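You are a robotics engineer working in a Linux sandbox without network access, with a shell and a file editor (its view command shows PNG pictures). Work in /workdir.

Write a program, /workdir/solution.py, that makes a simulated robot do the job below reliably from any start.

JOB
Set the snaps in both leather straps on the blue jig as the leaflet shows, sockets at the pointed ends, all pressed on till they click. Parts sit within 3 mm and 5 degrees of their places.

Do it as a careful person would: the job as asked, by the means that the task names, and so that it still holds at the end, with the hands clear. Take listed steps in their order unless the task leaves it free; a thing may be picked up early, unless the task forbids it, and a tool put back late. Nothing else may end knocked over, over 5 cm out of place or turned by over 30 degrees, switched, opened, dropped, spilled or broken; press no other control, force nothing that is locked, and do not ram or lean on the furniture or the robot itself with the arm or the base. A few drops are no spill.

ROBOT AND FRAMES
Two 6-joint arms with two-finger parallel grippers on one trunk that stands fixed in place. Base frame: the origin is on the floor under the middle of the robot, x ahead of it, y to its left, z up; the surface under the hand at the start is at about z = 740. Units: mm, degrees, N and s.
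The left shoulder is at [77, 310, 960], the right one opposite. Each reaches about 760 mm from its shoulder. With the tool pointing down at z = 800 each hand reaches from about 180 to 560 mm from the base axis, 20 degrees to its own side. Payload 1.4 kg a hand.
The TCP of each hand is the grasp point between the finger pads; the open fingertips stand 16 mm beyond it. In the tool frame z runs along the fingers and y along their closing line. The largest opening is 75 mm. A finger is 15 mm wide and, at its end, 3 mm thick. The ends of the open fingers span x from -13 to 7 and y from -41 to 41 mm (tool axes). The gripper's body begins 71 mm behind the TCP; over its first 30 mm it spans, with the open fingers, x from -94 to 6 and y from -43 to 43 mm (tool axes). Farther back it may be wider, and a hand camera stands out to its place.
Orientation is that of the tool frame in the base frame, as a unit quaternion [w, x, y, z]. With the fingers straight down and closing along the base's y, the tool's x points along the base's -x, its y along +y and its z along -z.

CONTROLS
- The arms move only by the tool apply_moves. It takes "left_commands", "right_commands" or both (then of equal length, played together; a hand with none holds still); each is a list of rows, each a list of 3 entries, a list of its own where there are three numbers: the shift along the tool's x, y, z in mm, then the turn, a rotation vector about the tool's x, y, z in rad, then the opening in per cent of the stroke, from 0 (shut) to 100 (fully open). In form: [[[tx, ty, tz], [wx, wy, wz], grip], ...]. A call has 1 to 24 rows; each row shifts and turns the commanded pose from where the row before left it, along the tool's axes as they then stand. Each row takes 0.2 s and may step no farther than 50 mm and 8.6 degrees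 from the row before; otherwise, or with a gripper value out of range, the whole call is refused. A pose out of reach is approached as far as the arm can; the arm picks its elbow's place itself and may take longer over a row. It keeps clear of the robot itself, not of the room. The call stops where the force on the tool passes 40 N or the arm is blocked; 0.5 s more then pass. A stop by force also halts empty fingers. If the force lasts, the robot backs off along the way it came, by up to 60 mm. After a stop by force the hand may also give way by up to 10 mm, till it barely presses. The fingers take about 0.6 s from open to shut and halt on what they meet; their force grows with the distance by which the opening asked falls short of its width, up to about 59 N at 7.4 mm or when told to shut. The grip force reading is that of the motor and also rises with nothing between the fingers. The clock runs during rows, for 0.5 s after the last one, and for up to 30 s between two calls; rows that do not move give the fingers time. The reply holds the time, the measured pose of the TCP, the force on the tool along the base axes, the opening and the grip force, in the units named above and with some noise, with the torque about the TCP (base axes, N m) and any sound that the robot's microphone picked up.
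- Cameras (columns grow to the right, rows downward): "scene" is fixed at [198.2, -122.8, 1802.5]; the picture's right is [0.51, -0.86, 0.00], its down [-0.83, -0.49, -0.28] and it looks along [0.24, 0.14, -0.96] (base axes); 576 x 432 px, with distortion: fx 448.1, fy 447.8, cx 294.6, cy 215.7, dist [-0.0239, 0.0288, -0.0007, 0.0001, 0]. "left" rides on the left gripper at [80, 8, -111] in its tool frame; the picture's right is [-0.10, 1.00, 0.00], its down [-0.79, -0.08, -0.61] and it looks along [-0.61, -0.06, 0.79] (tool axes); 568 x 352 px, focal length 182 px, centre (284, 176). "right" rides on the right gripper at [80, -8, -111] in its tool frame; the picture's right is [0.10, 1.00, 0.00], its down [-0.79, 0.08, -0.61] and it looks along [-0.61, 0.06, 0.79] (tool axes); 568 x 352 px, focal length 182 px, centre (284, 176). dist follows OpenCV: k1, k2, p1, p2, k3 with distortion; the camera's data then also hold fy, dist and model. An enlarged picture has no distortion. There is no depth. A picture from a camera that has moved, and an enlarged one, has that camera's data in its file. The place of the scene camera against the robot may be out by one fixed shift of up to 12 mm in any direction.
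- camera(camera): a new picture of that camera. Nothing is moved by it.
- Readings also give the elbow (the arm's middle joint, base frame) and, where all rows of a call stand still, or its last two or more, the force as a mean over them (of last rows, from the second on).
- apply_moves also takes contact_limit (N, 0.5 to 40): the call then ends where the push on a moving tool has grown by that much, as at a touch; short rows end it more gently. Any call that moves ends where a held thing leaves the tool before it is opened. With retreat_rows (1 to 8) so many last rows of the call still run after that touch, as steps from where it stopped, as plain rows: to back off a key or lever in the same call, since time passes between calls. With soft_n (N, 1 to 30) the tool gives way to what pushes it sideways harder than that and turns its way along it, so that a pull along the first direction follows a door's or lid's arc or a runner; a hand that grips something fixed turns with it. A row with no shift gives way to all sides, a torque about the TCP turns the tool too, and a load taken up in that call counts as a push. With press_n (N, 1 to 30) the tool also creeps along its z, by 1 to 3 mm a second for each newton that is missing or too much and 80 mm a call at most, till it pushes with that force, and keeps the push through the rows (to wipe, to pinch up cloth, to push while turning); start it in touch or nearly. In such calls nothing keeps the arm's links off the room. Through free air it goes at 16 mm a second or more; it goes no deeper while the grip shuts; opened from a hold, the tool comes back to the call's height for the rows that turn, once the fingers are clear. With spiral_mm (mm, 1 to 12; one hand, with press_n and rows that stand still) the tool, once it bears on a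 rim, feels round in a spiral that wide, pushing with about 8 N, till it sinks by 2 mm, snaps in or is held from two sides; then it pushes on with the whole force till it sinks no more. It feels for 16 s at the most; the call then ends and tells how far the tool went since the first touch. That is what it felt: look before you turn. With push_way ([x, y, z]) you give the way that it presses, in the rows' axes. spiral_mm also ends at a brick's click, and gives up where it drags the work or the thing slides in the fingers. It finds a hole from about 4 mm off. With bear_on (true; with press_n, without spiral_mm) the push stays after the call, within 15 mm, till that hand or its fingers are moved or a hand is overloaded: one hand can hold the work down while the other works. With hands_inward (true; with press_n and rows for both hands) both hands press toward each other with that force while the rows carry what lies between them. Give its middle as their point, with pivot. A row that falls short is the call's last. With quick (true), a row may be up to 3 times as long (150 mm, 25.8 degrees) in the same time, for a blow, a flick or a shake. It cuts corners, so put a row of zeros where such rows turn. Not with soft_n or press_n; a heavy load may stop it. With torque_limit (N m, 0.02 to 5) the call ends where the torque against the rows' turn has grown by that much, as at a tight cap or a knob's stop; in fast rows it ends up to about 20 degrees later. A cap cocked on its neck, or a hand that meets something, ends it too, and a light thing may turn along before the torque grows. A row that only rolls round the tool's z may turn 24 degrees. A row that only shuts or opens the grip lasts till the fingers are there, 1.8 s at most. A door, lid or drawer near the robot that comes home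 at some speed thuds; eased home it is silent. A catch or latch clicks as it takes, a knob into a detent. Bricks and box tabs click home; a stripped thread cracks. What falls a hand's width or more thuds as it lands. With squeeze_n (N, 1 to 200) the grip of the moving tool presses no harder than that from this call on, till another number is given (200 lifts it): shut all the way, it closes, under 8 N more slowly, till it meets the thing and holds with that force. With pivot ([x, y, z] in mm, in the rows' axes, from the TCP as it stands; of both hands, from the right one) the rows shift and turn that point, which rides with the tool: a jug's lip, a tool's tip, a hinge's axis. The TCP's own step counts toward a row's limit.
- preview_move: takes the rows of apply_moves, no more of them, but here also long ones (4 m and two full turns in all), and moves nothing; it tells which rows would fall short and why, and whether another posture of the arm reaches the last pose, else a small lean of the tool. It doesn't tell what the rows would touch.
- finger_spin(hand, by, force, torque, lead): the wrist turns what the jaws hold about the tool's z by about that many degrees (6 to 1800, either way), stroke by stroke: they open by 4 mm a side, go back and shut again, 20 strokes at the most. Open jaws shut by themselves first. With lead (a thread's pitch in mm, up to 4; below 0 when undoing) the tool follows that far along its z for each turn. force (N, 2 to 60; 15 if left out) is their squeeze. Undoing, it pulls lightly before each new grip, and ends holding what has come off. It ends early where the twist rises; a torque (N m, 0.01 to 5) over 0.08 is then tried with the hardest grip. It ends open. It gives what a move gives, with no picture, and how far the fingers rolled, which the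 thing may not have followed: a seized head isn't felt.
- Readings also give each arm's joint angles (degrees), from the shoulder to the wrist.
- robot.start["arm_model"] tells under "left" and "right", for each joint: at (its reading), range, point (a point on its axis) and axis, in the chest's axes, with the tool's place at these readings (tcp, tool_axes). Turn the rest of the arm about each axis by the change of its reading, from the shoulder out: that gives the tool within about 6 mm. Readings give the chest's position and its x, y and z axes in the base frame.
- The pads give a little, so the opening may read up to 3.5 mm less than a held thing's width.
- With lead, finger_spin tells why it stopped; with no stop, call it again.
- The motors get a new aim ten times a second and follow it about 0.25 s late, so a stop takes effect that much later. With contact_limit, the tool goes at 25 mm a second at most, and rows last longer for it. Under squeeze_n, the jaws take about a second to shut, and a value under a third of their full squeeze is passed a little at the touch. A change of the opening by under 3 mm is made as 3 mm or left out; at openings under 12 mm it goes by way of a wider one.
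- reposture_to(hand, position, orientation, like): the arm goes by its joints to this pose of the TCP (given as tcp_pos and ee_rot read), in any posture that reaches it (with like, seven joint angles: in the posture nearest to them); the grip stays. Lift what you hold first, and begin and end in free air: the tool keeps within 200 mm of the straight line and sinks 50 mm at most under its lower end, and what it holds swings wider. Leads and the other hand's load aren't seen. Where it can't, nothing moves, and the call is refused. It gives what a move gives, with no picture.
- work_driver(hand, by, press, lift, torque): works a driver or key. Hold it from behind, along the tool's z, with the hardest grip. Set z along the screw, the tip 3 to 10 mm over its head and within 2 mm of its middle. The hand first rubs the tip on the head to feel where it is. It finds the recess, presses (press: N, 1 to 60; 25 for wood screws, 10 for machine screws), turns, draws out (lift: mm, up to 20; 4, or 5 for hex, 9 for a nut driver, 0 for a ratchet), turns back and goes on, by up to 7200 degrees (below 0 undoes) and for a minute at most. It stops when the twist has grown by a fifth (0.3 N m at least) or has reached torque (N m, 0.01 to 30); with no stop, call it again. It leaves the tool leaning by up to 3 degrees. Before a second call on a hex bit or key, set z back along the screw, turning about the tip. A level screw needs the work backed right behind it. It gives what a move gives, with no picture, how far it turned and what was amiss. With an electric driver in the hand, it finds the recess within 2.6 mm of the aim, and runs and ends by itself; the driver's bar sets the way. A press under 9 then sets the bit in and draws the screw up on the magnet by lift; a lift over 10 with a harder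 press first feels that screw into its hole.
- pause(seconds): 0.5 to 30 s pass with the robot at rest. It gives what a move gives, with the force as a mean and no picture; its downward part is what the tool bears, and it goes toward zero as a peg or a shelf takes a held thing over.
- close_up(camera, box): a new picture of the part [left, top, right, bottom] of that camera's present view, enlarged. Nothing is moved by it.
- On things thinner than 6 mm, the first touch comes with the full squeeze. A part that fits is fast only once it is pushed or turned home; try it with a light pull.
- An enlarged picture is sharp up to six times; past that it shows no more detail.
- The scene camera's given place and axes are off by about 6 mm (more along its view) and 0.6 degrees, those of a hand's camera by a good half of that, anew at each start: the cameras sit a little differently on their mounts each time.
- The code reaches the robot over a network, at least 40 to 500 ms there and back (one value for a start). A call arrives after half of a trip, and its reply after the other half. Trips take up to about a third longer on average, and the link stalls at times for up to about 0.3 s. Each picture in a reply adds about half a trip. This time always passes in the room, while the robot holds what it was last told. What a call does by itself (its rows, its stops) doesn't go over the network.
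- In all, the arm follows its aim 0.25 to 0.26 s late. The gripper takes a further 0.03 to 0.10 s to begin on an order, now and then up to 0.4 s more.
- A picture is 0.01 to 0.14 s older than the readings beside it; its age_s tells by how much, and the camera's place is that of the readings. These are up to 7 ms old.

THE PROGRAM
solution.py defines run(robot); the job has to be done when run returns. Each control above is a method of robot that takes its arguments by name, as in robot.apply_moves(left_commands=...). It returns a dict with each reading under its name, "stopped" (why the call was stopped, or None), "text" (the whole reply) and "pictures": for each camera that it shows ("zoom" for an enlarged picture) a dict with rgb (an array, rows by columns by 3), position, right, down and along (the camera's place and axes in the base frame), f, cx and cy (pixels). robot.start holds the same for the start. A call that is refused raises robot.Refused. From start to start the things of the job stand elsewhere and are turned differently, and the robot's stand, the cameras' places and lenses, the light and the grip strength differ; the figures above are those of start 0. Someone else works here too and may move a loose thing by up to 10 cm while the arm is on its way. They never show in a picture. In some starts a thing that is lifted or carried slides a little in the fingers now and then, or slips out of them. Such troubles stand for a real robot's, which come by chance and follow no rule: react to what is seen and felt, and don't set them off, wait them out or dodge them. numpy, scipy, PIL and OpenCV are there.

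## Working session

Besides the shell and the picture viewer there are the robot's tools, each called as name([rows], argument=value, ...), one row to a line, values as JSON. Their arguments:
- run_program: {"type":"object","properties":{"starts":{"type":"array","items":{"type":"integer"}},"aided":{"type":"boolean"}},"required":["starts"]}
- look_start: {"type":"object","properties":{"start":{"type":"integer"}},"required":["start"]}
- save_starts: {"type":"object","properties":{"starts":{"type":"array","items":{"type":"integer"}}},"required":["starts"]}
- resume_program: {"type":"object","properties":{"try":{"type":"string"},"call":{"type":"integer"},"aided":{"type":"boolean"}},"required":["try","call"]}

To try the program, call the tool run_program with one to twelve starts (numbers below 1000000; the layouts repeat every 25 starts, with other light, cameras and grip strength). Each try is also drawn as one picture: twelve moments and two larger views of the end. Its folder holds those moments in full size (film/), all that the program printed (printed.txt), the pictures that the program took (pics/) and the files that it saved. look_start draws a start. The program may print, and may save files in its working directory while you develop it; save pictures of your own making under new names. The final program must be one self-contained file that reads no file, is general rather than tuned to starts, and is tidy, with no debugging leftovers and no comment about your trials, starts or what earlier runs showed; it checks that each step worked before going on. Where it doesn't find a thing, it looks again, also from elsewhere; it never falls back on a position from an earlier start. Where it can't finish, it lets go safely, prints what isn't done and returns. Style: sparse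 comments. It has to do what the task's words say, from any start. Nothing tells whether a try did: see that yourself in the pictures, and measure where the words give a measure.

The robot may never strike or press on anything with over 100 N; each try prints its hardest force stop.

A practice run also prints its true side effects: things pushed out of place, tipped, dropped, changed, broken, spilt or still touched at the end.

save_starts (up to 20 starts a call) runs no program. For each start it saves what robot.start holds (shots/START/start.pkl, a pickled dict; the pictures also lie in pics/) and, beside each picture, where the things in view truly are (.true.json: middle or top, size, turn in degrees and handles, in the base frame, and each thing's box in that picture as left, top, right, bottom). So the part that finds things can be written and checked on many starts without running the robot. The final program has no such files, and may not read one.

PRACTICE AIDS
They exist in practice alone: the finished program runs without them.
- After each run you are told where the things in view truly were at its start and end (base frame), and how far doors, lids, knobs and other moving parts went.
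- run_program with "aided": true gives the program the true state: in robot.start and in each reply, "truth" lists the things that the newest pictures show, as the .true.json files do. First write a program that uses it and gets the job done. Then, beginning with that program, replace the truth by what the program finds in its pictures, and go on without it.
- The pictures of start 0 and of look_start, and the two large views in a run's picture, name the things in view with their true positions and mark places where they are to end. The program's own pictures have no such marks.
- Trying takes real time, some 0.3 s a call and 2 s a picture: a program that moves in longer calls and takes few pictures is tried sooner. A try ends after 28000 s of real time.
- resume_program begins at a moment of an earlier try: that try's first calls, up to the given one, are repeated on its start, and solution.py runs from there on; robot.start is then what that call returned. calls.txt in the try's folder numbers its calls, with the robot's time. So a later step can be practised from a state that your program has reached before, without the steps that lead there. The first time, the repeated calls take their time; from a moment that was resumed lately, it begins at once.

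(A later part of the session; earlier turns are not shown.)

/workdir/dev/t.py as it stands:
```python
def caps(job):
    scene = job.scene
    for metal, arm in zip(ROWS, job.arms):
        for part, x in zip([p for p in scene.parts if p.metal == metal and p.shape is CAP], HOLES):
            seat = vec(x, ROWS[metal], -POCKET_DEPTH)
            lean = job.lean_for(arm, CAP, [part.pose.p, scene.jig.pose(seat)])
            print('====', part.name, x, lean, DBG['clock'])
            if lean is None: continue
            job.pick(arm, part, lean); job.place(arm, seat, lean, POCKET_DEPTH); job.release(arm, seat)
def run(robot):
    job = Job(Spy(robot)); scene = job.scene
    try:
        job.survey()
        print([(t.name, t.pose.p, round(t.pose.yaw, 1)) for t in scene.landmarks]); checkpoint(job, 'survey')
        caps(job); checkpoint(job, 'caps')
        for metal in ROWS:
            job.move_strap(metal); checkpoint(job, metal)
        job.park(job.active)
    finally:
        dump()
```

View /workdir/tmp/a.png

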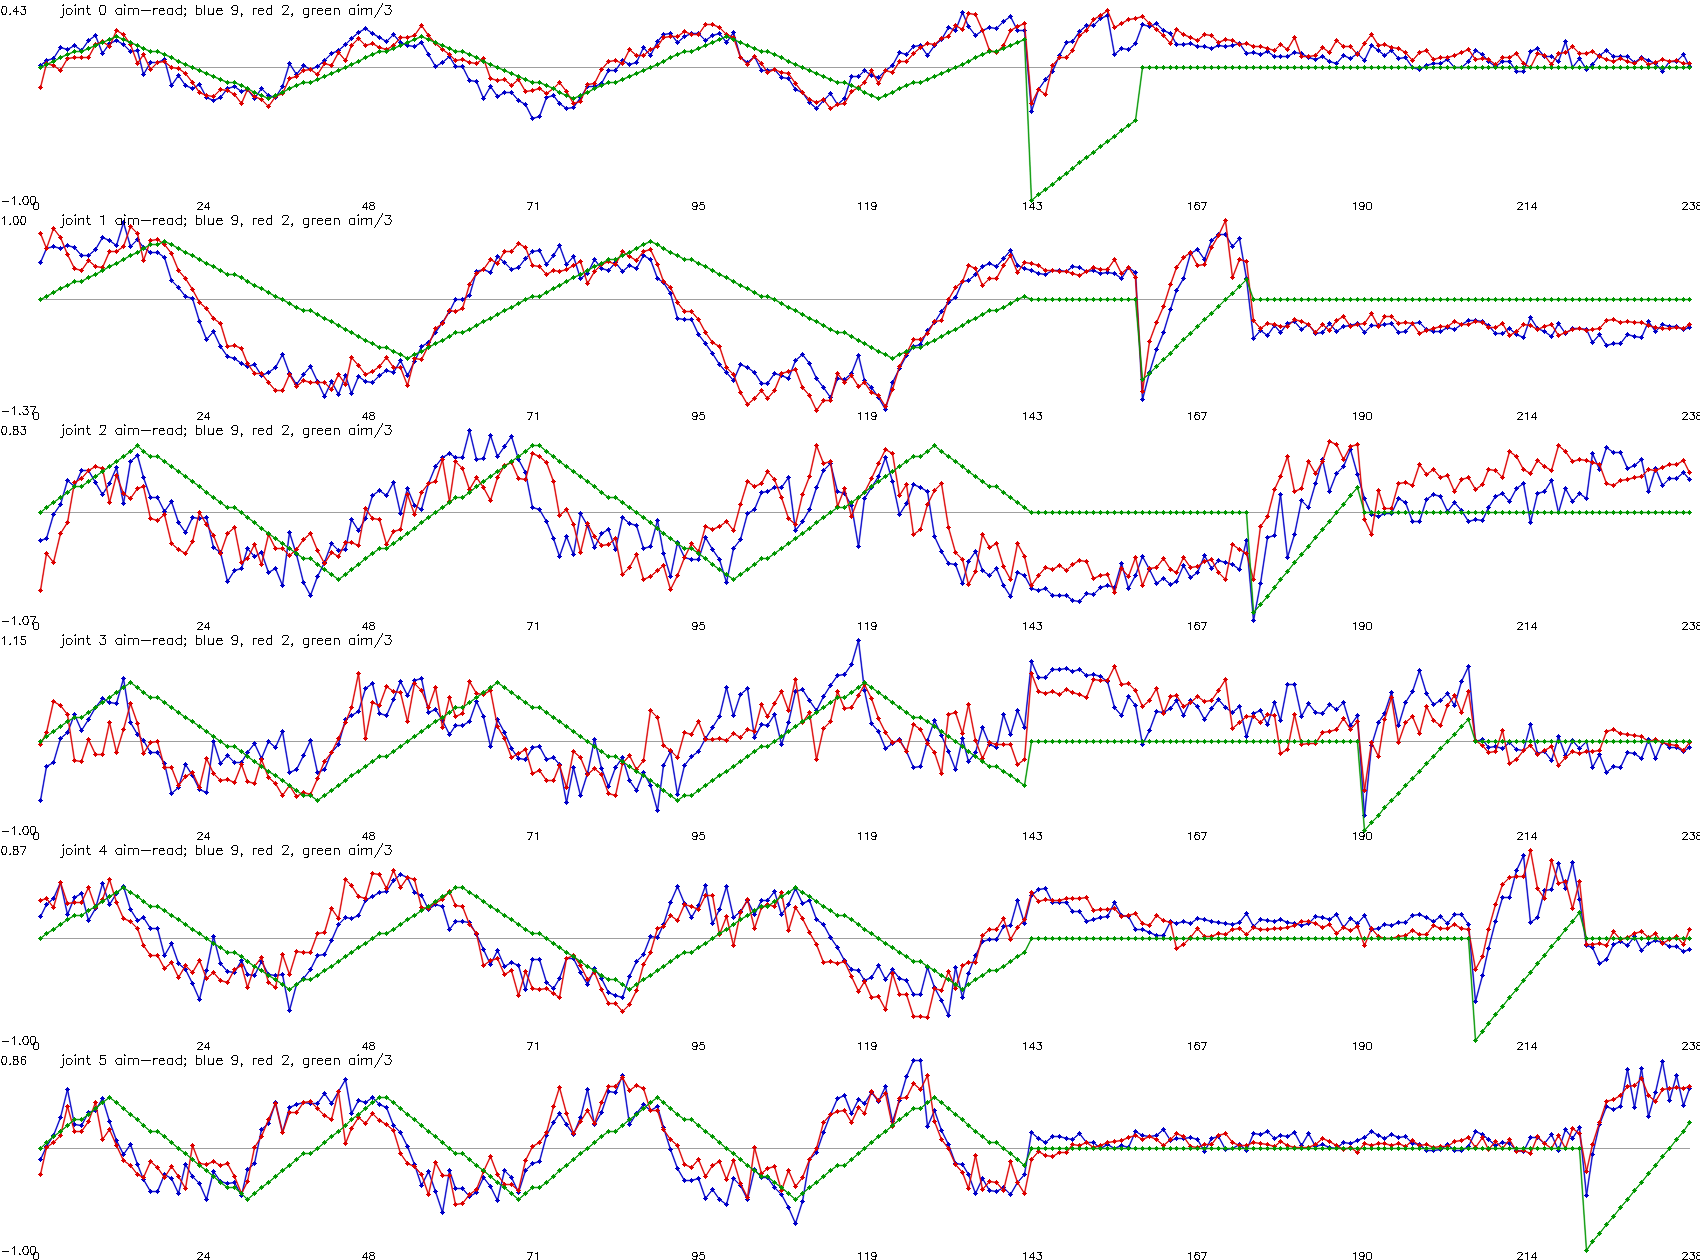

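```bash
cd /workdir && ls && ls runs && wc -l src/*.py dev/*.py && cat mk.sh && cat src/a_geometry.py src/c_things.py src/d_belief.py
```

```text
__pycache__
dev
mk.sh
mont.py
pics
runs
shots
solution.py
src
start0
tmp
001_start0
003_start0
004_start0
005_start0
005_start3
006_start0
006_start3
008_start0
009_start0
009_start1
010_start12
010_start2
010_start5
010_start9
011_start2
011_start9
012_start2
012_start9
013_start2
013_start9
  151 src/a_geometry.py
  215 src/b_vision.py
  133 src/c_things.py
   87 src/d_belief.py
  164 src/e_arm.py
  127 src/f_scene.py
   82 src/g_job.py
   89 src/h_parts.py
  174 src/i_straps.py
   35 dev/arm0.py
   41 dev/arm1.py
   84 dev/hooks.py
   25 dev/id.py
   42 dev/kin.py
   43 dev/lib.py
    4 dev/quiet.py
   20 dev/t.py
   81 dev/vis0.py
 1597 total
#!/bin/sh
cd /workdir; cat src/*.py dev/hooks.py ${1:-dev/t.py} > solution.py; python3 -m py_compile solution.py && python3 -m pyflakes solution.py 2>/dev/null | head
"""Sets the snaps in two leather straps on the blue jig, guided by the hand cameras."""
from itertools import islice, product

import cv2
import numpy as np
from numpy.linalg import norm
from scipy.linalg import block_diag
from scipy.optimize import least_squares
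from scipy.spatial.transform import Rotation

UP = np.array([0., 0., 1.])


class Trouble(Exception):
    pass


# ---------------------------------------------------------------- geometry

def vec(*v):
    return np.array(v, float)


def unit(v):
    return np.asarray(v, float) / (norm(v, axis=-1, keepdims=True) + 1e-12)


def spin(w):
    return cv2.Rodrigues(np.asarray(w, float))[0]


def unspin(R):
    return Rotation.from_matrix(R).as_rotvec()


def about(axis, deg):
    c, s = np.cos(np.radians(deg)), np.sin(np.radians(deg))
    i, j = (axis + 1) % 3, (axis + 2) % 3
    R = np.eye(3)
    R[i, i], R[i, j], R[j, i], R[j, j] = c, -s, s, c
    return R


def wrap(deg):
    return (deg + 180) % 360 - 180


def bearing(v):
    return np.degrees(np.arctan2(v[1], v[0]))


def heading(deg):
    return about(2, deg)[:, 0]


def cross_matrix(v):
    return np.array([[0, -v[2], v[1]], [v[2], 0, -v[0]], [-v[1], v[0], 0]])


def attitude(toward, lean, cant=0.):
    """Fingers down, leaning toward a bearing; cant tips their closing line."""
    return about(2, toward) @ about(0, cant) @ about(1, -lean) @ np.diag([-1., 1., -1.])


class Pose:
    def __init__(self, p=(0, 0, 0), R=np.eye(3)):
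        self.p, self.R = np.array(p, float), R

    def __call__(self, X):
        return np.asarray(X, float) @ self.R.T + self.p

    def __mul__(self, other):
        return Pose(self(other.p), self.R @ other.R)

    def __add__(self, shift):
        return Pose(self.p + shift, self.R)

    @property
    def inv(self):
        return Pose(-self.p @ self.R, self.R.T)

    @property
    def yaw(self):
        return bearing(self.R[:, 0])

    def nudged(self, twist):
        return Pose(self.p + twist[:3], spin(twist[3:]) @ self.R)

    def twist_to(self, other):
        return np.r_[other.p - self.p, unspin(other.R @ self.R.T)]


def flat(p, yaw):
    return Pose(p, about(2, yaw))


class Linkage:
    """One arm's kinematics. Joints: yaw, shoulder, elbow, pitch, swing, roll, in degrees."""
    SKEW = 13.8

    def __init__(self, model, chest):
        point, axis = np.array(model['point']) + chest, np.array(model['axis'])
        self.base = vec(*point[0][:2], point[1][2])
        self.offset = norm((point[1] - point[0])[:2])
        wrist = point[5] + axis[5] * ((point[6] - point[5]) @ axis[5])
        self.upper, self.fore = norm(point[3] - point[1]), norm(point[4] - point[3])
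        self.link = norm(wrist - point[4])
        self.wrist = np.array(model['tool_axes']) @ (wrist - model['tcp'] - chest)

    def chain(self, q):
        R, p, joints = about(2, q[0]), self.base, [(self.base, UP)]
        p = p + R[:, 0] * self.offset
        for angle, length in zip(q[1:4], (self.upper, self.fore, self.link)):
            joints.append((p, R[:, 1]))
            R = R @ about(1, angle)
            p = p + R[:, 2] * length
        joints.append((p, -R[:, 0]))
        R = R @ about(0, -q[4])
        joints.append((p, R[:, 2]))
        R = R @ about(2, q[5])
        return Pose(p - R @ self.wrist, R), joints

    def pose(self, q):
        return self.chain(q)[0]

    def jacobian(self, q):
        tool, joints = self.chain(q)
        return np.array([np.r_[cross_matrix(a) @ (tool.p - p), a] for p, a in joints]).T

    def solve(self, tool):
        w = tool(self.wrist) - self.base
        out = unit([w[0], w[1], 0])
        side, z = vec(-out[1], out[0], 0), tool.R[:, 2]
        d = unit(z - side * (z @ side))
        k = w - d * self.link - out * self.offset
        r, h = k @ out, k[2]
        span = np.hypot(r, h)
        bend = np.arccos(np.clip((span ** 2 - self.upper ** 2 - self.fore ** 2) / (2 * self.upper * self.fore), -1, 1))
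        shoulder = np.arctan2(r, h) - np.arctan2(self.fore * np.sin(bend), self.upper + self.fore * np.cos(bend))
        pitch = np.arctan2(d @ out, d[2]) % (2 * np.pi) - shoulder - bend
        x = cross_matrix(side) @ d
        roll = np.arctan2(tool.R[:, 0] @ cross_matrix(z) @ x, tool.R[:, 0] @ x)
        return np.degrees([np.arctan2(w[1], w[0]), shoulder, bend, pitch, np.arcsin(z @ side), roll]), span

    def joints(self, tool):
        return self.solve(tool)[0]

    def room(self, tool):
        """Least distance from a limit, in mm of stretch or in degrees; negative when out of reach."""
        q, span = self.solve(tool)
        return min(self.upper + self.fore - 2.5 - span, 155 - q[2], 85 - abs(q[3] - self.SKEW), 85 - abs(q[4]), 116 - abs(q[5]))


# ---------------------------------------------------------------- the things of the job

TABLE = 740.
HOLES = (-85, -43, 43, 85)
ROWS = {'brass': 24, 'nickel': -30}
POCKET_DEPTH, PEDESTAL, RAILS, LEATHER = 3.6, 10., 14., 3.5
WARM, BRIGHT = vec(1, 0, -1), vec(1, 1, 1) / 3


class Slab:
    """A flat thing; its frame lies in its top face. Its blocks are boxes that the hands keep clear of."""

    def __init__(self, name, outline, height, colour, step, farthest):
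        self.name, self.outline, self.height, self.farthest = name, outline, height, farthest
        self.edges = np.vstack([polygon(outline, 0, step=step, side=-1), polygon(outline, -height, step=step, side=1)])
        if height > 5:
            self.edges = np.vstack([self.edges, polygon(outline, 0, step=-BRIGHT, side=1, margin=.25)])
        self.corners = solid(outline, -height, 0)
        self.blocks = [(self.corners.min(0), self.corners.max(0))]
        self.paint = [(colour, outline, 1, -1), ('table', outline, -.7, 0)]


def jig_shape():
    shape = Slab('jig', rectangle(-135, 135, -59, 59), 15.8, 'blue', WARM, 680)
    rim = shape.edges[(shape.edges[:, 7] < .5) | (shape.edges[:, 2] < 0)]
    fence = [segment(vec(-135 * way, y, z), vec(135 * way, y, z), step=-WARM, side=side)
             for way, y in ((1, 53.5), (-1, 59.1)) for z, side in ((5.5, -1), (0, 1))]
    pockets = [circle(vec(x, y, 0), 10.6, 24, step=BRIGHT, side=-1, margin=.1) for x in HOLES for y in ROWS.values()]
    shape.edges = np.vstack([rim, *fence, *pockets])
    shape.paint.append(('red', rectangle(-135, 135, 53, 59), 4, 2))
    shape.blocks += [((-135, 53, 0), (135, 59, 6.6))] + [((-88, y - 3, 0), (88, y + 3, 11)) for y in ROWS.values()]
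    return shape


def board_shape():
    shape = Slab('board', rectangle(-105, 105, -55, 55), 10., 'wood', -WARM, 720)
    shape.blocks.append(((-86, -37, 0), (86, 37, 24)))
    return shape


def strap_shape(colour):
    outline = vec([-125.5, -3], [-110, -16], [108, -16], [108, 16], [-110, 16], [-125.5, 3])
    shape = Slab(colour + ' strap', outline, LEATHER, colour, -WARM if colour == 'brown' else BRIGHT, 880)
    seams = [segment(vec(-100, y, 0), vec(100, y, 0), step=BRIGHT, thread=True) for y in (-13.2, 13.2)]
    holes = [circle(vec(x, 0, 0), 2.9, 12) for x in HOLES]
    ends = shape.edges[abs(shape.edges[:, 7]) < .95]
    shape.edges = np.vstack([shape.edges if colour == 'brown' else ends, *seams, *holes])
    return shape


class Turned:
    """A turned part, from its profile (radius, height) up the outside and in to the axis; its frame lies in its foot."""

    def __init__(self, name, profile):
        self.name, self.profile = name, vec(*profile)
        self.radius, self.height = self.profile.max(0)
        self.rings = np.vstack([circle(z * UP, r, int(12 + 4 * r)) for r, z in profile if r])
        self.corners = np.vstack([self.rings[::4, :3]])

    def edges(self, eye):
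        """The rings and upright outlines that can be seen from a point in the part's frame."""
        side = unit(np.cross(UP, eye))
        walls = [edge_rows(s * r * side + np.outer(np.arange(z + .3, top, .6), UP), UP, s * side)
                 for (r, z), (above, top) in zip(self.profile, self.profile[1:]) if r == above and top > z + 1 for s in (-1, 1)]
        rows = np.vstack([self.rings, *walls])
        sight = rows[:, None, :3] + np.arange(.4, 16, .4)[:, None] * unit(eye)
        section = np.c_[norm(sight[..., :2], axis=2).ravel(), sight[..., 2].ravel()]
        body = np.zeros((200, 300), np.uint8)
        cv2.fillPoly(body, [np.round(np.vstack([[0, 0], self.profile]) * 10).astype(np.int32)], 1)
        blocked = sample(cv2.erode(body, np.ones((3, 3))), section.reshape(len(rows), -1, 2) * 10, cv2.INTER_NEAREST)
        return rows[~blocked.any(1)]


JIG = jig_shape()
BOARD = board_shape()
STRAPS = {'brass': strap_shape('brown'), 'nickel': strap_shape('black')}
# The rails, their crossbar and the leaflet's stand, from the brown strap as it lies on them.
RACK = [((-74, -24.5, -18), (-62, 86, -3.5)), ((54, -24.5, -18), (66, 86, -3.5)), ((-68, 16, -18), (60, 46, -11)),
        ((-300, 90, -18), (300, 300, 40)), ((-300, 110, 40), (300, 300, 300))]
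CAP = Turned('cap', [(8.6, 0), (10, 1.15), (10, 2.95), (9.25, 3.85), (7.75, 3.85), (7.4, 3.3), (2.25, 3.3), (2.25, 13), (1.2, 14), (0, 14)])
SOCKET = Turned('socket', [(9.5, 0), (9.5, 4.9), (8.45, 6.2), (6.85, 6.2), (6.1, 5.4), (6.1, 1.5), (2.5, 1.5), (2.5, 0)])
STUD = Turned('stud', [(9.5, 0), (9.5, 1.4), (8.9, 2), (5, 2), (5, 4.8), (5.7, 6.2), (4.7, 8), (2.5, 8), (2.5, 0)])
POST = Turned('post', [(2.25, 0), (2.25, 5.8), (1.2, 6.8), (0, 6.8)])


def gripper(opening):
    """Convex bodies that together cover the fingers and the palm, in the tool frame."""
    tip = [(7, -.3, 16.5), (7, 3.3, 16.5), (-6, -.3, 16.5), (-6, 3.3, 16.5), (7, -.3, -14), (7, 10.5, -14), (-28, -.3, -14)]
    root = [(7, -.3, -12), (7, 10, -12), (-26, -.3, -12), (7, -.3, -68), (7, 26, -55), (7, 26, -68), (-94, -.3, -72)]
    fingers = [(vec(*body) + [0, opening / 2, 0]) * [1, side, 1] for body in (tip, root) for side in (-1, 1)]
    return fingers + [solid(rectangle(-94, 8, -45, 45), -120, -63)]


def skin(opening):
    """Points all over the hand, with its camera and its motor, in the tool frame."""
    z = np.arange(-70, 17, 4.3)
    back = np.interp(z, (-70, -14, 16), (-94, -28, -5))
    thick = np.interp(z, (-58, -14, 16), (26, 10.5, 3))
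    fingers = [(x, side * (opening / 2 + t), z) for z, b, t in zip(z, back, thick)
               for x in np.linspace(b, 7, int((7 - b) / 14) + 2) for side in (-1, 1)]
    palm = [(x, y, -71) for x in np.linspace(-94, 6, 8) for y in (-43, -20, 0, 20, 43)]
    return np.vstack([fingers, palm, solid(rectangle(-135, -94, -35, 35), -190, -110), solid(rectangle(65, 100, -25, 25), -130, -100)])


def clearance(X, obstacles):
    """Least distance of points from boxes, each given by a frame and two corners; negative inside one."""
    least = np.inf
    for frame, low, high in obstacles:
        Y = frame.inv(X)
        beyond = np.maximum(low - Y, Y - high)
        least = min(least, (norm(np.maximum(beyond, 0), axis=1) + np.minimum(beyond.max(1), 0)).min())
    return least


class Thing:
    """Something that lies on the table, rests on another thing or rides in a hand."""

    def __init__(self, shape, pose, base=None, metal=None):
        self.shape, self.metal, self.name = shape, metal, f'{metal} {shape.name}' if metal else shape.name
        self.put(pose, base)

    def put(self, pose, base=None):
        self.base, self.local = base, base.pose.inv * pose if base else pose

    @property
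    def pose(self):
        return self.base.pose * self.local if self.base else self.local

    @property
    def corners(self):
        return self.pose(self.shape.corners)


# ---------------------------------------------------------------- where the hands truly are

def spread(mm, deg):
    return np.diag(np.r_[np.broadcast_to(mm, 3), np.radians(np.broadcast_to(deg, 3))] ** 2)


class Belief:
    """Kalman filter over the landmarks' poses and each arm's errors: joint offsets, tool offset, a local remainder."""
    LOCAL = spread(2.5, .5)
    RESTING = spread((0, 0, .3), (.04, .04, 0))
    ADRIFT = spread((100, 100, 0), (0, 0, 45))

    def __init__(self):
        self.x, self.P = np.zeros(0), np.zeros((0, 0))
        self.index, self.origin, self.posture = {}, {}, {}

    def enter(self, key, *doubts):
        start = len(self.x)
        self.P = block_diag(self.P, *doubts)
        self.x = np.r_[self.x, np.zeros(len(self.P) - start)]
        self.index[key] = np.arange(start, len(self.x))

    def add_arm(self, arm):
        self.enter(arm, np.diag(np.radians([.7, 1, 1.5, 2.5, 2.5, 2.5]) ** 2), spread(4, .5), self.LOCAL)
        self.posture[arm] = np.zeros(6)

    def add_landmark(self, thing):
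        self.enter(thing, self.RESTING + self.ADRIFT)
        self.origin[thing] = thing.pose

    def forget(self, thing):
        self.origin.pop(thing, None)
        self.index.pop(thing, None)

    def nearness(self, arm, q):
        return np.exp(-norm(q - self.posture[arm]) / 30)

    def true_tool(self, arm, read):
        joints, offset, local = self.x[self.index[arm]].reshape(3, 6)
        q = arm.linkage.joints(read)
        tool = arm.linkage.pose(q + np.degrees(joints)) * arm.linkage.pose(q).inv * read * Pose().nudged(offset)
        return tool.nudged(local * self.nearness(arm, q))

    def reading_for(self, arm, tool):
        read = tool
        for _ in range(3):
            read = read.nudged(self.true_tool(arm, read).twist_to(tool))
        return read

    def age(self, arm):
        """Lets the local remainder fade with the way that the arm has gone since the last look."""
        q, i = arm.linkage.joints(arm.read), self.index[arm][12:]
        keep = min(self.nearness(arm, q), .99)
        self.x[i] *= keep
        self.P[i] *= keep
        self.P[:, i] *= keep
        self.P[np.ix_(i, i)] += (1 - keep ** 2) * self.LOCAL
        self.posture[arm] = q

    def sensitivity(self, arm, thing):
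        tool, carry = arm.pose, np.eye(6)
        carry[:3, 3:] = -cross_matrix(thing.pose.p - tool.p)
        A = np.zeros((6, len(self.x)))
        A[:, self.index[arm]] = -carry @ np.c_[arm.linkage.jacobian(self.posture[arm]), block_diag(tool.R, tool.R), np.eye(6)]
        if thing in self.index:
            A[:, self.index[thing]] = np.eye(6)
        return A

    def doubt(self, arm, thing):
        A = self.sensitivity(arm, thing)
        return A @ self.P @ A.T

    def unsettle(self, thing):
        self.P[np.ix_(self.index[thing], self.index[thing])] += self.ADRIFT

    def learn(self, arm, thing, seen, doubt):
        """Takes over a landmark's pose as fitted in this arm's picture."""
        before, relative = self.doubt(arm, thing), arm.pose.inv * seen
        gain = self.P @ self.sensitivity(arm, thing).T @ np.linalg.inv(before)
        for _ in range(4):
            self.x += gain @ thing.pose.twist_to(arm.pose * relative)
            for landmark, origin in self.origin.items():
                landmark.put(origin.nudged(self.x[self.index[landmark]]))
        self.P -= gain @ (before - doubt) @ gain.T
        self.P = (self.P + self.P.T) / 2
```

```bash
cd /workdir && cat src/b_vision.py src/e_arm.py
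```

```text
# ---------------------------------------------------------------- pictures

class Picture:
    def __init__(self, shot, pose, screens):
        self.rgb = cv2.GaussianBlur(shot['rgb'].astype(np.float32), (0, 0), .7)
        self.f, self.centre, self.pose = shot['f'], vec(shot['cx'], shot['cy']) - .5, pose
        self.free = np.zeros(self.rgb.shape[:2], np.uint8)
        self.free[3:-3, 3:-3] = 1
        self.free = self.without(screens)

    def pixel(self, X):
        d = self.pose.inv(X)
        return self.centre + self.f * d[..., :2] / np.maximum(d[..., 2:], 5.)

    def ray(self, uv):
        return self.pose.R @ vec(*(uv - self.centre) / self.f, 1)

    def scale(self, X):
        return self.f / max(self.pose.inv(X)[2], 5.)

    def without(self, screens):
        """Mask of what is left in view behind convex bodies, each given by its corners."""
        free = self.free.copy()
        for corners in screens:
            depth = self.pose.inv(corners)[:, 2] - 10
            ahead = depth > 0
            cuts = [a + (b - a) * s / (s - t) for a, s in zip(corners[ahead], depth[ahead]) for b, t in zip(corners[~ahead], depth[~ahead])]
            if ahead.any():
                outline = cv2.convexHull(np.round(self.pixel(np.vstack([corners[ahead], *cuts]))).astype(np.int32))
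                cv2.fillConvexPoly(free, outline, 0)
                cv2.polylines(free, [outline], True, 0, 3)
        return free

    def project(self, pose, edges):
        """Visible side of a thing's edges: points, pixels, outward directions in the picture, looks."""
        edges = edges[edges[:, 13] * np.sum(edges[:, 6:9] * unit(pose.inv(self.pose.p) - edges[:, :3]), 1) >= edges[:, 14]]
        X = pose(edges[:, :3])
        uv = self.pixel(X)
        along, out = (self.pixel(X + .2 * edges[:, i:i + 3] @ pose.R.T) - uv for i in (3, 6))
        across = unit(along[:, ::-1] * [-1, 1])
        return X, uv, across * np.sign(np.sum(across * out, 1))[:, None], edges[:, 9:13]


def sample(image, uv, how=cv2.INTER_LINEAR):
    grid = uv.reshape(len(uv), -1, 2).astype(np.float32)
    return cv2.remap(image, grid, None, how).reshape(uv.shape[:-1] + image.shape[2:])


def edge_rows(X, along, out, step=(0, 0, 0), thread=False, side=0, margin=0.):
    """Points of an edge or a thread with direction, outward normal and colour step; side says which way they must face."""
    return np.column_stack([np.broadcast_to(c, (len(X), n)) for c, n in
                            ((X, 3), (along, 3), (out, 3), (step, 3), (thread, 1), (side, 1), (margin, 1))])


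def circle(centre, radius, count=32, **options):
    out = np.array([heading(a) for a in (np.arange(count) + .5) * 360 / count])
    return edge_rows(centre + radius * out, np.cross(UP, out), out, **options)


def segment(a, b, **options):
    count = int(norm(b - a) / 4) + 1
    X = a + np.outer((np.arange(count) + .5) / count, b - a)
    return edge_rows(X, unit(b - a), np.cross(unit(b - a), UP), **options)


def polygon(outline, z, **options):
    return np.vstack([segment(vec(*a, z), vec(*b, z), **options) for a, b in zip(outline, np.roll(outline, -1, 0))])


def rectangle(x0, x1, y0, y1):
    return np.array([[x0, y0], [x1, y0], [x1, y1], [x0, y1]], float)


def solid(outline, low, high):
    return np.array([[*p, z] for p in outline for z in (low, high)])


def peaks(profile):
    """For the inner samples of each row: whether it is a peak, and where between the samples that lies."""
    before, here, after = profile[:, :-2], profile[:, 1:-1], profile[:, 2:]
    return (here >= after) & (here > before), np.clip((before - after) / (2 * (before - 2 * here + after) - 1e-9), -1, 1)


def nearest_edges(picture, uv, across, looks, reach):
    """How far across each expected edge the picture shows one, and how clearly: told by colour, placed by brightness."""
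    k = np.arange(-reach - 2.5, reach + 2.6, .5)
    line = uv[:, None] + k[:, None] * across[:, None]
    colour = sum(sample(picture.rgb, line + j * across[:, None, ::-1] * [-1, 1]) for j in (-1, 0, 1)) / 3
    level, step, thread = np.log(colour + 25), looks[:, :3], looks[:, 3:] > 0
    change = np.where(thread[..., None], level[:, 3:-3] - (level[:, :-6] + level[:, 6:]) / 2, level[:, 4:-2] - level[:, 2:-4])
    slope = np.where(step.any(1)[:, None], np.einsum('ijk,ik->ij', change, step), norm(change, axis=2) / 1.7)
    rows, k, strength = np.arange(len(uv)), k[4:-4], slope[:, 1:-1]
    merit = peaks(slope)[0] * (np.minimum(strength, .07) + .1 * strength) * np.exp(-.5 * (k / reach) ** 2)
    best = merit.argmax(1)
    clear = np.clip(strength[rows, best] / .045, 0, 1) * (merit[rows, best] > 0)
    rise = colour[:, 4:-2] ** 1.5 - colour[:, 2:-4] ** 1.5
    sharp = np.where(thread, slope, np.hypot(rise @ [.45, .9, .15], rise[..., 0] - rise[..., 2]))
    peak, finer = peaks(sharp)
    near = peak * sharp[:, 1:-1] * np.maximum(1 - ((k - k[best, None]) / 2) ** 2, 0)
    best = near.argmax(1)
    return k[best] + .5 * finer[rows, best], clear * (near[rows, best] > 0)


def fit_edges(picture, edges, expected, doubt, screens=(), start=None, slack=0.):
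    """Pose that lays a thing's edges on the picture's, its covariance, and the share of the edges that agree."""
    free, prior, pose = picture.without(screens), np.linalg.inv(doubt), start or expected
    grain = max(1., (picture.f / 180) ** .5)
    reach = None
    for _ in range(12):
        X, uv, across, looks = picture.project(pose, edges)
        local = picture.pose.inv(X)
        keep = (sample(free, uv, cv2.INTER_NEAREST) > 0) & (local[:, 2] > 40)
        if keep.sum() < 15:
            return expected, doubt, None
        X, uv, across, looks, local = X[keep], uv[keep], across[keep], looks[keep], local[keep]
        m = np.c_[across, -np.sum(across * local[:, :2], 1) / local[:, 2]] * picture.f / local[:, 2:] @ picture.pose.R.T
        J = np.c_[m, np.cross(X - pose.p, m)]
        if reach is None:
            spread = slack * picture.scale(pose.p) or 2.5 * np.sqrt(np.sum(J @ doubt * J, 1).mean())
            reach = np.clip(spread, 3 * grain, 12 * grain)
        gap, clear = nearest_edges(picture, uv, across, looks, reach)
        back, shift, weight = pose.twist_to(expected), np.zeros(6), 4 / grain ** 2 / (1 + len(X) / 60)
        for width in (reach, reach / 2, reach / 4):
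            w = weight * clear / (1 + ((gap - J @ shift) / width) ** 2)
            known = J.T * w @ J + prior
            shift = np.linalg.solve(known, J.T @ (w * gap) + prior @ back)
        pose, moved = pose.nudged(shift), abs(J @ shift).mean()
        if reach <= 2 * grain and moved < .1:
            break
        reach = max(2 * grain, reach * (.85 if moved > reach / 6 else .55))
    agree = (abs(gap - J @ shift) < .8 * grain) & (clear > .4)
    ways = unit(np.c_[J[:, :2], (J[:, 5] - np.cross(X.mean(0) - pose.p, m)[:, 2]) / 60])
    share = np.linalg.eigvals(np.linalg.solve(ways.T @ ways + np.eye(3), ways[agree].T @ ways[agree] + np.eye(3) / 2)).real.min()
    return pose, np.linalg.inv(known), share


def match_shape(picture, edges, pose, reach, screens=()):
    """Where in the picture, within reach mm, a small thing's edges fit best, and how well."""
    _, uv, across, _ = picture.project(pose, edges)
    free = picture.without(screens)
    keep = sample(free, uv, cv2.INTER_NEAREST) > 0
    if keep.sum() < 25:
        return None, 0.
    uv, across = uv[keep], across[keep]
    span = int(reach * picture.scale(pose.p)) + 2
    low = np.floor(uv.min(0)).astype(int) - 2
    size = np.ceil(uv.max(0)).astype(int) + 3 - low
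    window = np.stack(np.meshgrid(*(np.arange(a - span, a + n + span) for a, n in zip(low, size))), -1)
    rgb = sample(picture.rgb, window)
    gv, gu = np.gradient(np.log(rgb + 25), axis=(0, 1))
    power = np.sum(gu ** 2 + gv ** 2, 2)
    seen = sample(free, window, cv2.INTER_NEAREST) / (cv2.dilate(power, np.ones((3, 3))) + .003)
    slant = np.dstack([np.sum(gu ** 2 - gv ** 2, 2) * seen, np.sum(2 * gu * gv, 2) * seen]).astype(np.float32)
    pattern, corner = np.zeros((size[1], size[0], 2), np.float32), np.floor(uv).astype(int)
    for d in ((0, 0), (0, 1), (1, 0), (1, 1)):
        share = np.prod(1 - abs(corner + d - uv), 1)[:, None]
        np.add.at(pattern, tuple((corner + d - low).T[::-1]),
                  share * np.c_[across[:, 0] ** 2 - across[:, 1] ** 2, 2 * across.prod(1)])
    score = cv2.matchTemplate(slant, pattern, cv2.TM_CCORR) / len(uv)
    score = cv2.GaussianBlur(score, (0, 0), .6)
    v, u = np.add(np.unravel_index(score[1:-1, 1:-1].argmax(), np.subtract(score.shape, 2)), 1)
    finer = [np.clip((a - c) / (2 * (a - 2 * b + c) - 1e-9), -1, 1) for a, b, c in (score[v, u - 1:u + 2], score[v - 1:v + 2, u])]
    return picture.pixel(pose.p) + [u - span, v - span] + finer, score[v, u]


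def colour_classes(rgb, seen):
    """Masks of the job's colours in a view from above, with the table taken as grey."""
    level = np.log(rgb + 8)
    tint = level[..., ::2] - level[..., 1:2]
    dull = seen & (norm(tint, axis=2) < .17)
    r, b = np.moveaxis(tint - (np.median(tint[dull], 0) if dull.any() else 0), 2, 0)
    light = np.where(seen, level.mean(2), 0)
    neutral, tan = np.hypot(r, b) < .16, r > .13 - .56 * b
    dark = cv2.morphologyEx(light, cv2.MORPH_CLOSE, np.ones((17, 17))) - light > .33
    classes = dict(blue=(b - r > .37) & (b > .13), red=(r > .2) & (b > -.13), wood=(b < -.22) & ~tan,
                   brown=tan & (b < -.15) & (r > .25), black=neutral & dark, table=neutral & ~dark)
    return {name: (mask & seen).astype(np.float32) for name, mask in classes.items()}


def sweep(picture, shape, level, around, radius, screens=()):
    """Places of a flat thing's colours within radius of a point, best first."""
    cell, half = 3, 52
    ticks = np.arange(-radius // cell - half, radius // cell + half + 1) * cell
    grid = np.dstack([*np.meshgrid(around[0] + ticks, around[1] + ticks), np.full((len(ticks),) * 2, level)])
    uv = picture.pixel(grid)
    seen = (sample(picture.without(screens), uv, cv2.INTER_NEAREST) > 0) & (picture.pose.inv(grid)[..., 2] > 40)
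    classes = colour_classes(sample(picture.rgb, uv), seen)
    scores, yaws = [], range(0, 360, 6)
    for yaw in yaws:
        score = 0
        for name, outline, inside, beside in shape.paint:
            body = np.zeros((2 * half + 1,) * 2, np.float32)
            cv2.fillPoly(body, [np.round(outline @ about(2, yaw)[:2, :2].T / cell + half).astype(np.int32)], 1)
            pattern = inside * body + beside * (cv2.dilate(body, np.ones((9, 9))) - body)
            score = score + cv2.matchTemplate(classes[name], pattern, cv2.TM_CCORR)
        scores.append(score * cell ** 2 / cv2.contourArea(shape.outline.astype(np.float32)))
    places = grid[half:-half, half:-half]
    best, turn = np.max(scores, 0) * (places[..., 0] < shape.farthest), np.argmax(scores, 0)
    while best.max() > .2:
        at = np.unravel_index(best.argmax(), best.shape)
        yield flat(places[at], yaws[turn[at]])
        best[norm(places - places[at], axis=2) < 110] = 0


def dark_tip(picture, X):
    """Middle of the topmost 7 square mm of the dark finger that ends near X."""
    scale = picture.scale(X)
    low = np.maximum(picture.pixel(X) - 10 * scale, 0).astype(int)
    patch = picture.rgb[low[1]:low[1] + int(24 * scale), low[0]:low[0] + int(20 * scale)].mean(2).astype(np.uint8)
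    dark = cv2.threshold(patch, 0, 1, cv2.THRESH_BINARY_INV | cv2.THRESH_OTSU)[1]
    labels = cv2.connectedComponents(dark)[1]
    v, u = np.nonzero(labels == np.bincount(labels.ravel(), dark.ravel()).argmax())
    return low + np.c_[u, v][:int(7 * scale ** 2)].mean(0)


# ---------------------------------------------------------------- one arm

class Arm:
    """Keeps three poses apart: aim (commanded), read (from the motors) and pose (where the tool truly is)."""
    STIFFNESS = vec(80, 80, 80, 10, 10, 10) * 1000
    STROKE = 75.

    def __init__(self, robot, hand, belief):
        self.robot, self.hand, self.belief = robot, hand, belief
        self.side = 1 if hand == 'left' else -1
        self.linkage = Linkage(robot.start['arm_model'][hand], vec(*robot.start['chest position']))
        self.note(robot.start)
        self.aim, self.grip, self.load, self.sinking = self.read, self.STROKE, None, 0.
        shot = robot.start['pictures'][hand]
        axes = Rotation.from_matrix(np.c_[shot['right'], shot['down'], shot['along']]).as_matrix()
        self.mount = self.read.inv * Pose(shot['position'], axes)
        self.view = vec(*shot['rgb'].shape[1::-1]), vec(shot['cx'], shot['cy']), shot['f']
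        belief.add_arm(self)

    def note(self, reply):
        w, x, y, z = reply[self.hand + '_ee_rot']
        self.read = Pose(reply[self.hand + '_tcp_pos'], Rotation.from_quat([x, y, z, w]).as_matrix())
        self.opening, self.force = reply[self.hand + '_gripper_width'], vec(*reply[self.hand + '_wrist_force'])
        self.text = reply['text']

    @property
    def pose(self):
        return self.belief.true_tool(self, self.read)

    @property
    def corners(self):
        return [self.pose(body) for body in gripper(self.opening)]

    def room(self, pose):
        return self.linkage.room(self.belief.reading_for(self, pose))

    def outward(self, X):
        return bearing(X - self.linkage.base)

    def distance(self, X):
        return norm((X - self.linkage.base)[:2])

    def drawn_in(self, aim, margin=1.):
        """The pose, brought toward the shoulder as far as it takes to reach it."""
        for _ in range(60):
            if self.linkage.solve(aim)[1] < self.linkage.upper + self.linkage.fore - 2.5 - margin:
                break
            aim = aim + unit(vec(*(self.linkage.base - aim.p)[:2], 0))
        return aim

    def send(self, aims, **options):
        """Runs through these commanded poses; False if the arm stopped on the way."""
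        rows, at, height = [], self.aim, self.read.p[2]
        for aim in aims:
            way = at.twist_to(aim)
            count = int(max(norm(way[:3]) / 49, np.degrees(norm(way[3:])) / 8.5)) + 1
            for _ in range(count):
                rows.append([*(way.reshape(2, 3) / count @ at.R).tolist(), self.grip / self.STROKE * 100])
                at = at.nudged(way / count)
        for i in range(0, len(rows), 24):
            reply = self.robot.apply_moves(**{self.hand + '_commands': rows[i:i + 24]}, **options)
            self.note(reply)
            if reply['stopped'] or 'out of reach' in self.text:
                self.aim, self.sinking = self.read, 5.
                return False
        self.aim = at
        if self.read.p[2] < height - .8:
            self.sinking = self.read.p[2] - at.p[2]
        return True

    def set_grip(self, opening, **options):
        self.grip = float(np.clip(opening, 0, self.STROKE))
        self.send([self.aim], **options)

    def route(self, start, goal):
        a, b = self.linkage.joints(start), self.linkage.joints(goal)
        count = int(max(abs(b - a).max() / 6, norm(goal.p - start.p) / 35)) + 1
        poses = [self.linkage.pose(a + (b - a) * k / count) for k in range(1, count)]
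        floor = min(start.p[2], goal.p[2])
        return [self.drawn_in(p + max(floor - p.p[2], 0) * UP) for p in poses] + [goal]

    def travel(self, goal):
        """Goes through free air, by its joints."""
        goal = self.drawn_in(self.belief.reading_for(self, goal))
        for _ in range(3):
            if self.send(self.route(self.aim, goal)):
                return
        raise Trouble(f'the {self.hand} arm does not get through')

    def rise(self, height):
        """Goes up until the TCP is this high."""
        lift = height - self.pose.p[2]
        if lift > 0:
            top = max(self.read.p[2] + lift + 5 - self.aim.p[2], 0)
            self.send([self.drawn_in(self.aim + top * k * UP, 0) for k in (.25, .5, 1)])

    def settle(self, goal, within=.6, sink=.7, tries=7, turn=1.):
        """Works the soft joints onto a pose, coming from above."""
        for _ in range(tries):
            miss = self.pose.twist_to(goal)
            askew = np.degrees(norm(miss[3:])) > turn
            if norm(miss[:2]) < within and -sink < miss[2] < 2 * sink and not askew:
                return True
            miss[2] *= .8 if miss[2] < -2 else miss[2] < -sink / 2 or miss[2] > 2 * sink
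            miss[3:] *= askew
            self.send([self.drawn_in(self.aim.nudged(miss), -1.5)])
        return False

    @property
    def bearing_down(self):
        """How much deeper the command lies than it takes to sink through free air."""
        return self.read.p[2] - self.aim.p[2] - self.sinking

    def lower(self, goal, beyond=2.5, firm=6.):
        """Goes straight down onto a pose till the tool bears on something, or passes the pose by so much."""
        for _ in range(25):
            miss = self.pose.twist_to(goal)
            if self.bearing_down > firm or miss[2] > beyond:
                break
            miss[:2] *= .7 * (self.bearing_down < 2.5)
            miss[2], miss[3:] = -2.5, 0
            self.send([self.drawn_in(self.aim.nudged(miss), -1.5)])

    def loaded(self, aim, force, at):
        """The command that makes the soft joints push with this force at a point, the tool staying where it is."""
        q = self.linkage.joints(aim)
        torque = self.linkage.jacobian(self.linkage.joints(self.read)).T @ np.r_[force, np.cross(at - self.pose.p, force)]
        return self.linkage.pose(q + np.degrees(torque / self.STIFFNESS)) * self.linkage.pose(q).inv * aim

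    def picture(self, zoom=1., at=None):
        camera = self.pose * self.mount
        if zoom == 1:
            shot = self.robot.camera(camera=self.hand)['pictures'][self.hand]
        else:
            (size, centre, f), d = self.view, camera.inv(at)
            middle = np.clip(centre + f * d[:2] / max(d[2], 5), size / zoom / 2, size - size / zoom / 2)
            box = np.r_[middle - size / zoom / 2, middle + size / zoom / 2]
            shot = self.robot.close_up(camera=self.hand, box=box.round(1).tolist())['pictures']['zoom']
        return Picture(shot, camera, self.corners)

    def calibrate(self):
        """Finds where the camera sits against the fingers, from their tips at two openings over bare table."""
        marks = []
        for opening in (self.STROKE, 35):
            self.set_grip(opening)
            picture = self.picture(4., self.pose([5, 0, 14]))
            picture.pose = self.mount
            for side in (-1, 1):
                tip = vec(5.3, side * (self.opening / 2 + 1.73), 15.5)
                marks.append((picture, tip, dark_tip(picture, tip)))

        def misfit(twist):
            for picture, _, _ in marks:
                picture.pose = self.mount.nudged(twist)
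            gaps = [(picture.pixel(tip) - uv) / .3 for picture, tip, uv in marks]
            return np.r_[np.ravel(gaps), twist / [3, 3, 3, .006, .006, .006]]

        fit = least_squares(misfit, np.zeros(6), x_scale=[1, 1, 1, .005, .005, .005])
        if abs(fit.fun).max() < 4:
            self.mount = self.mount.nudged(fit.x)
            return True
        return False
```

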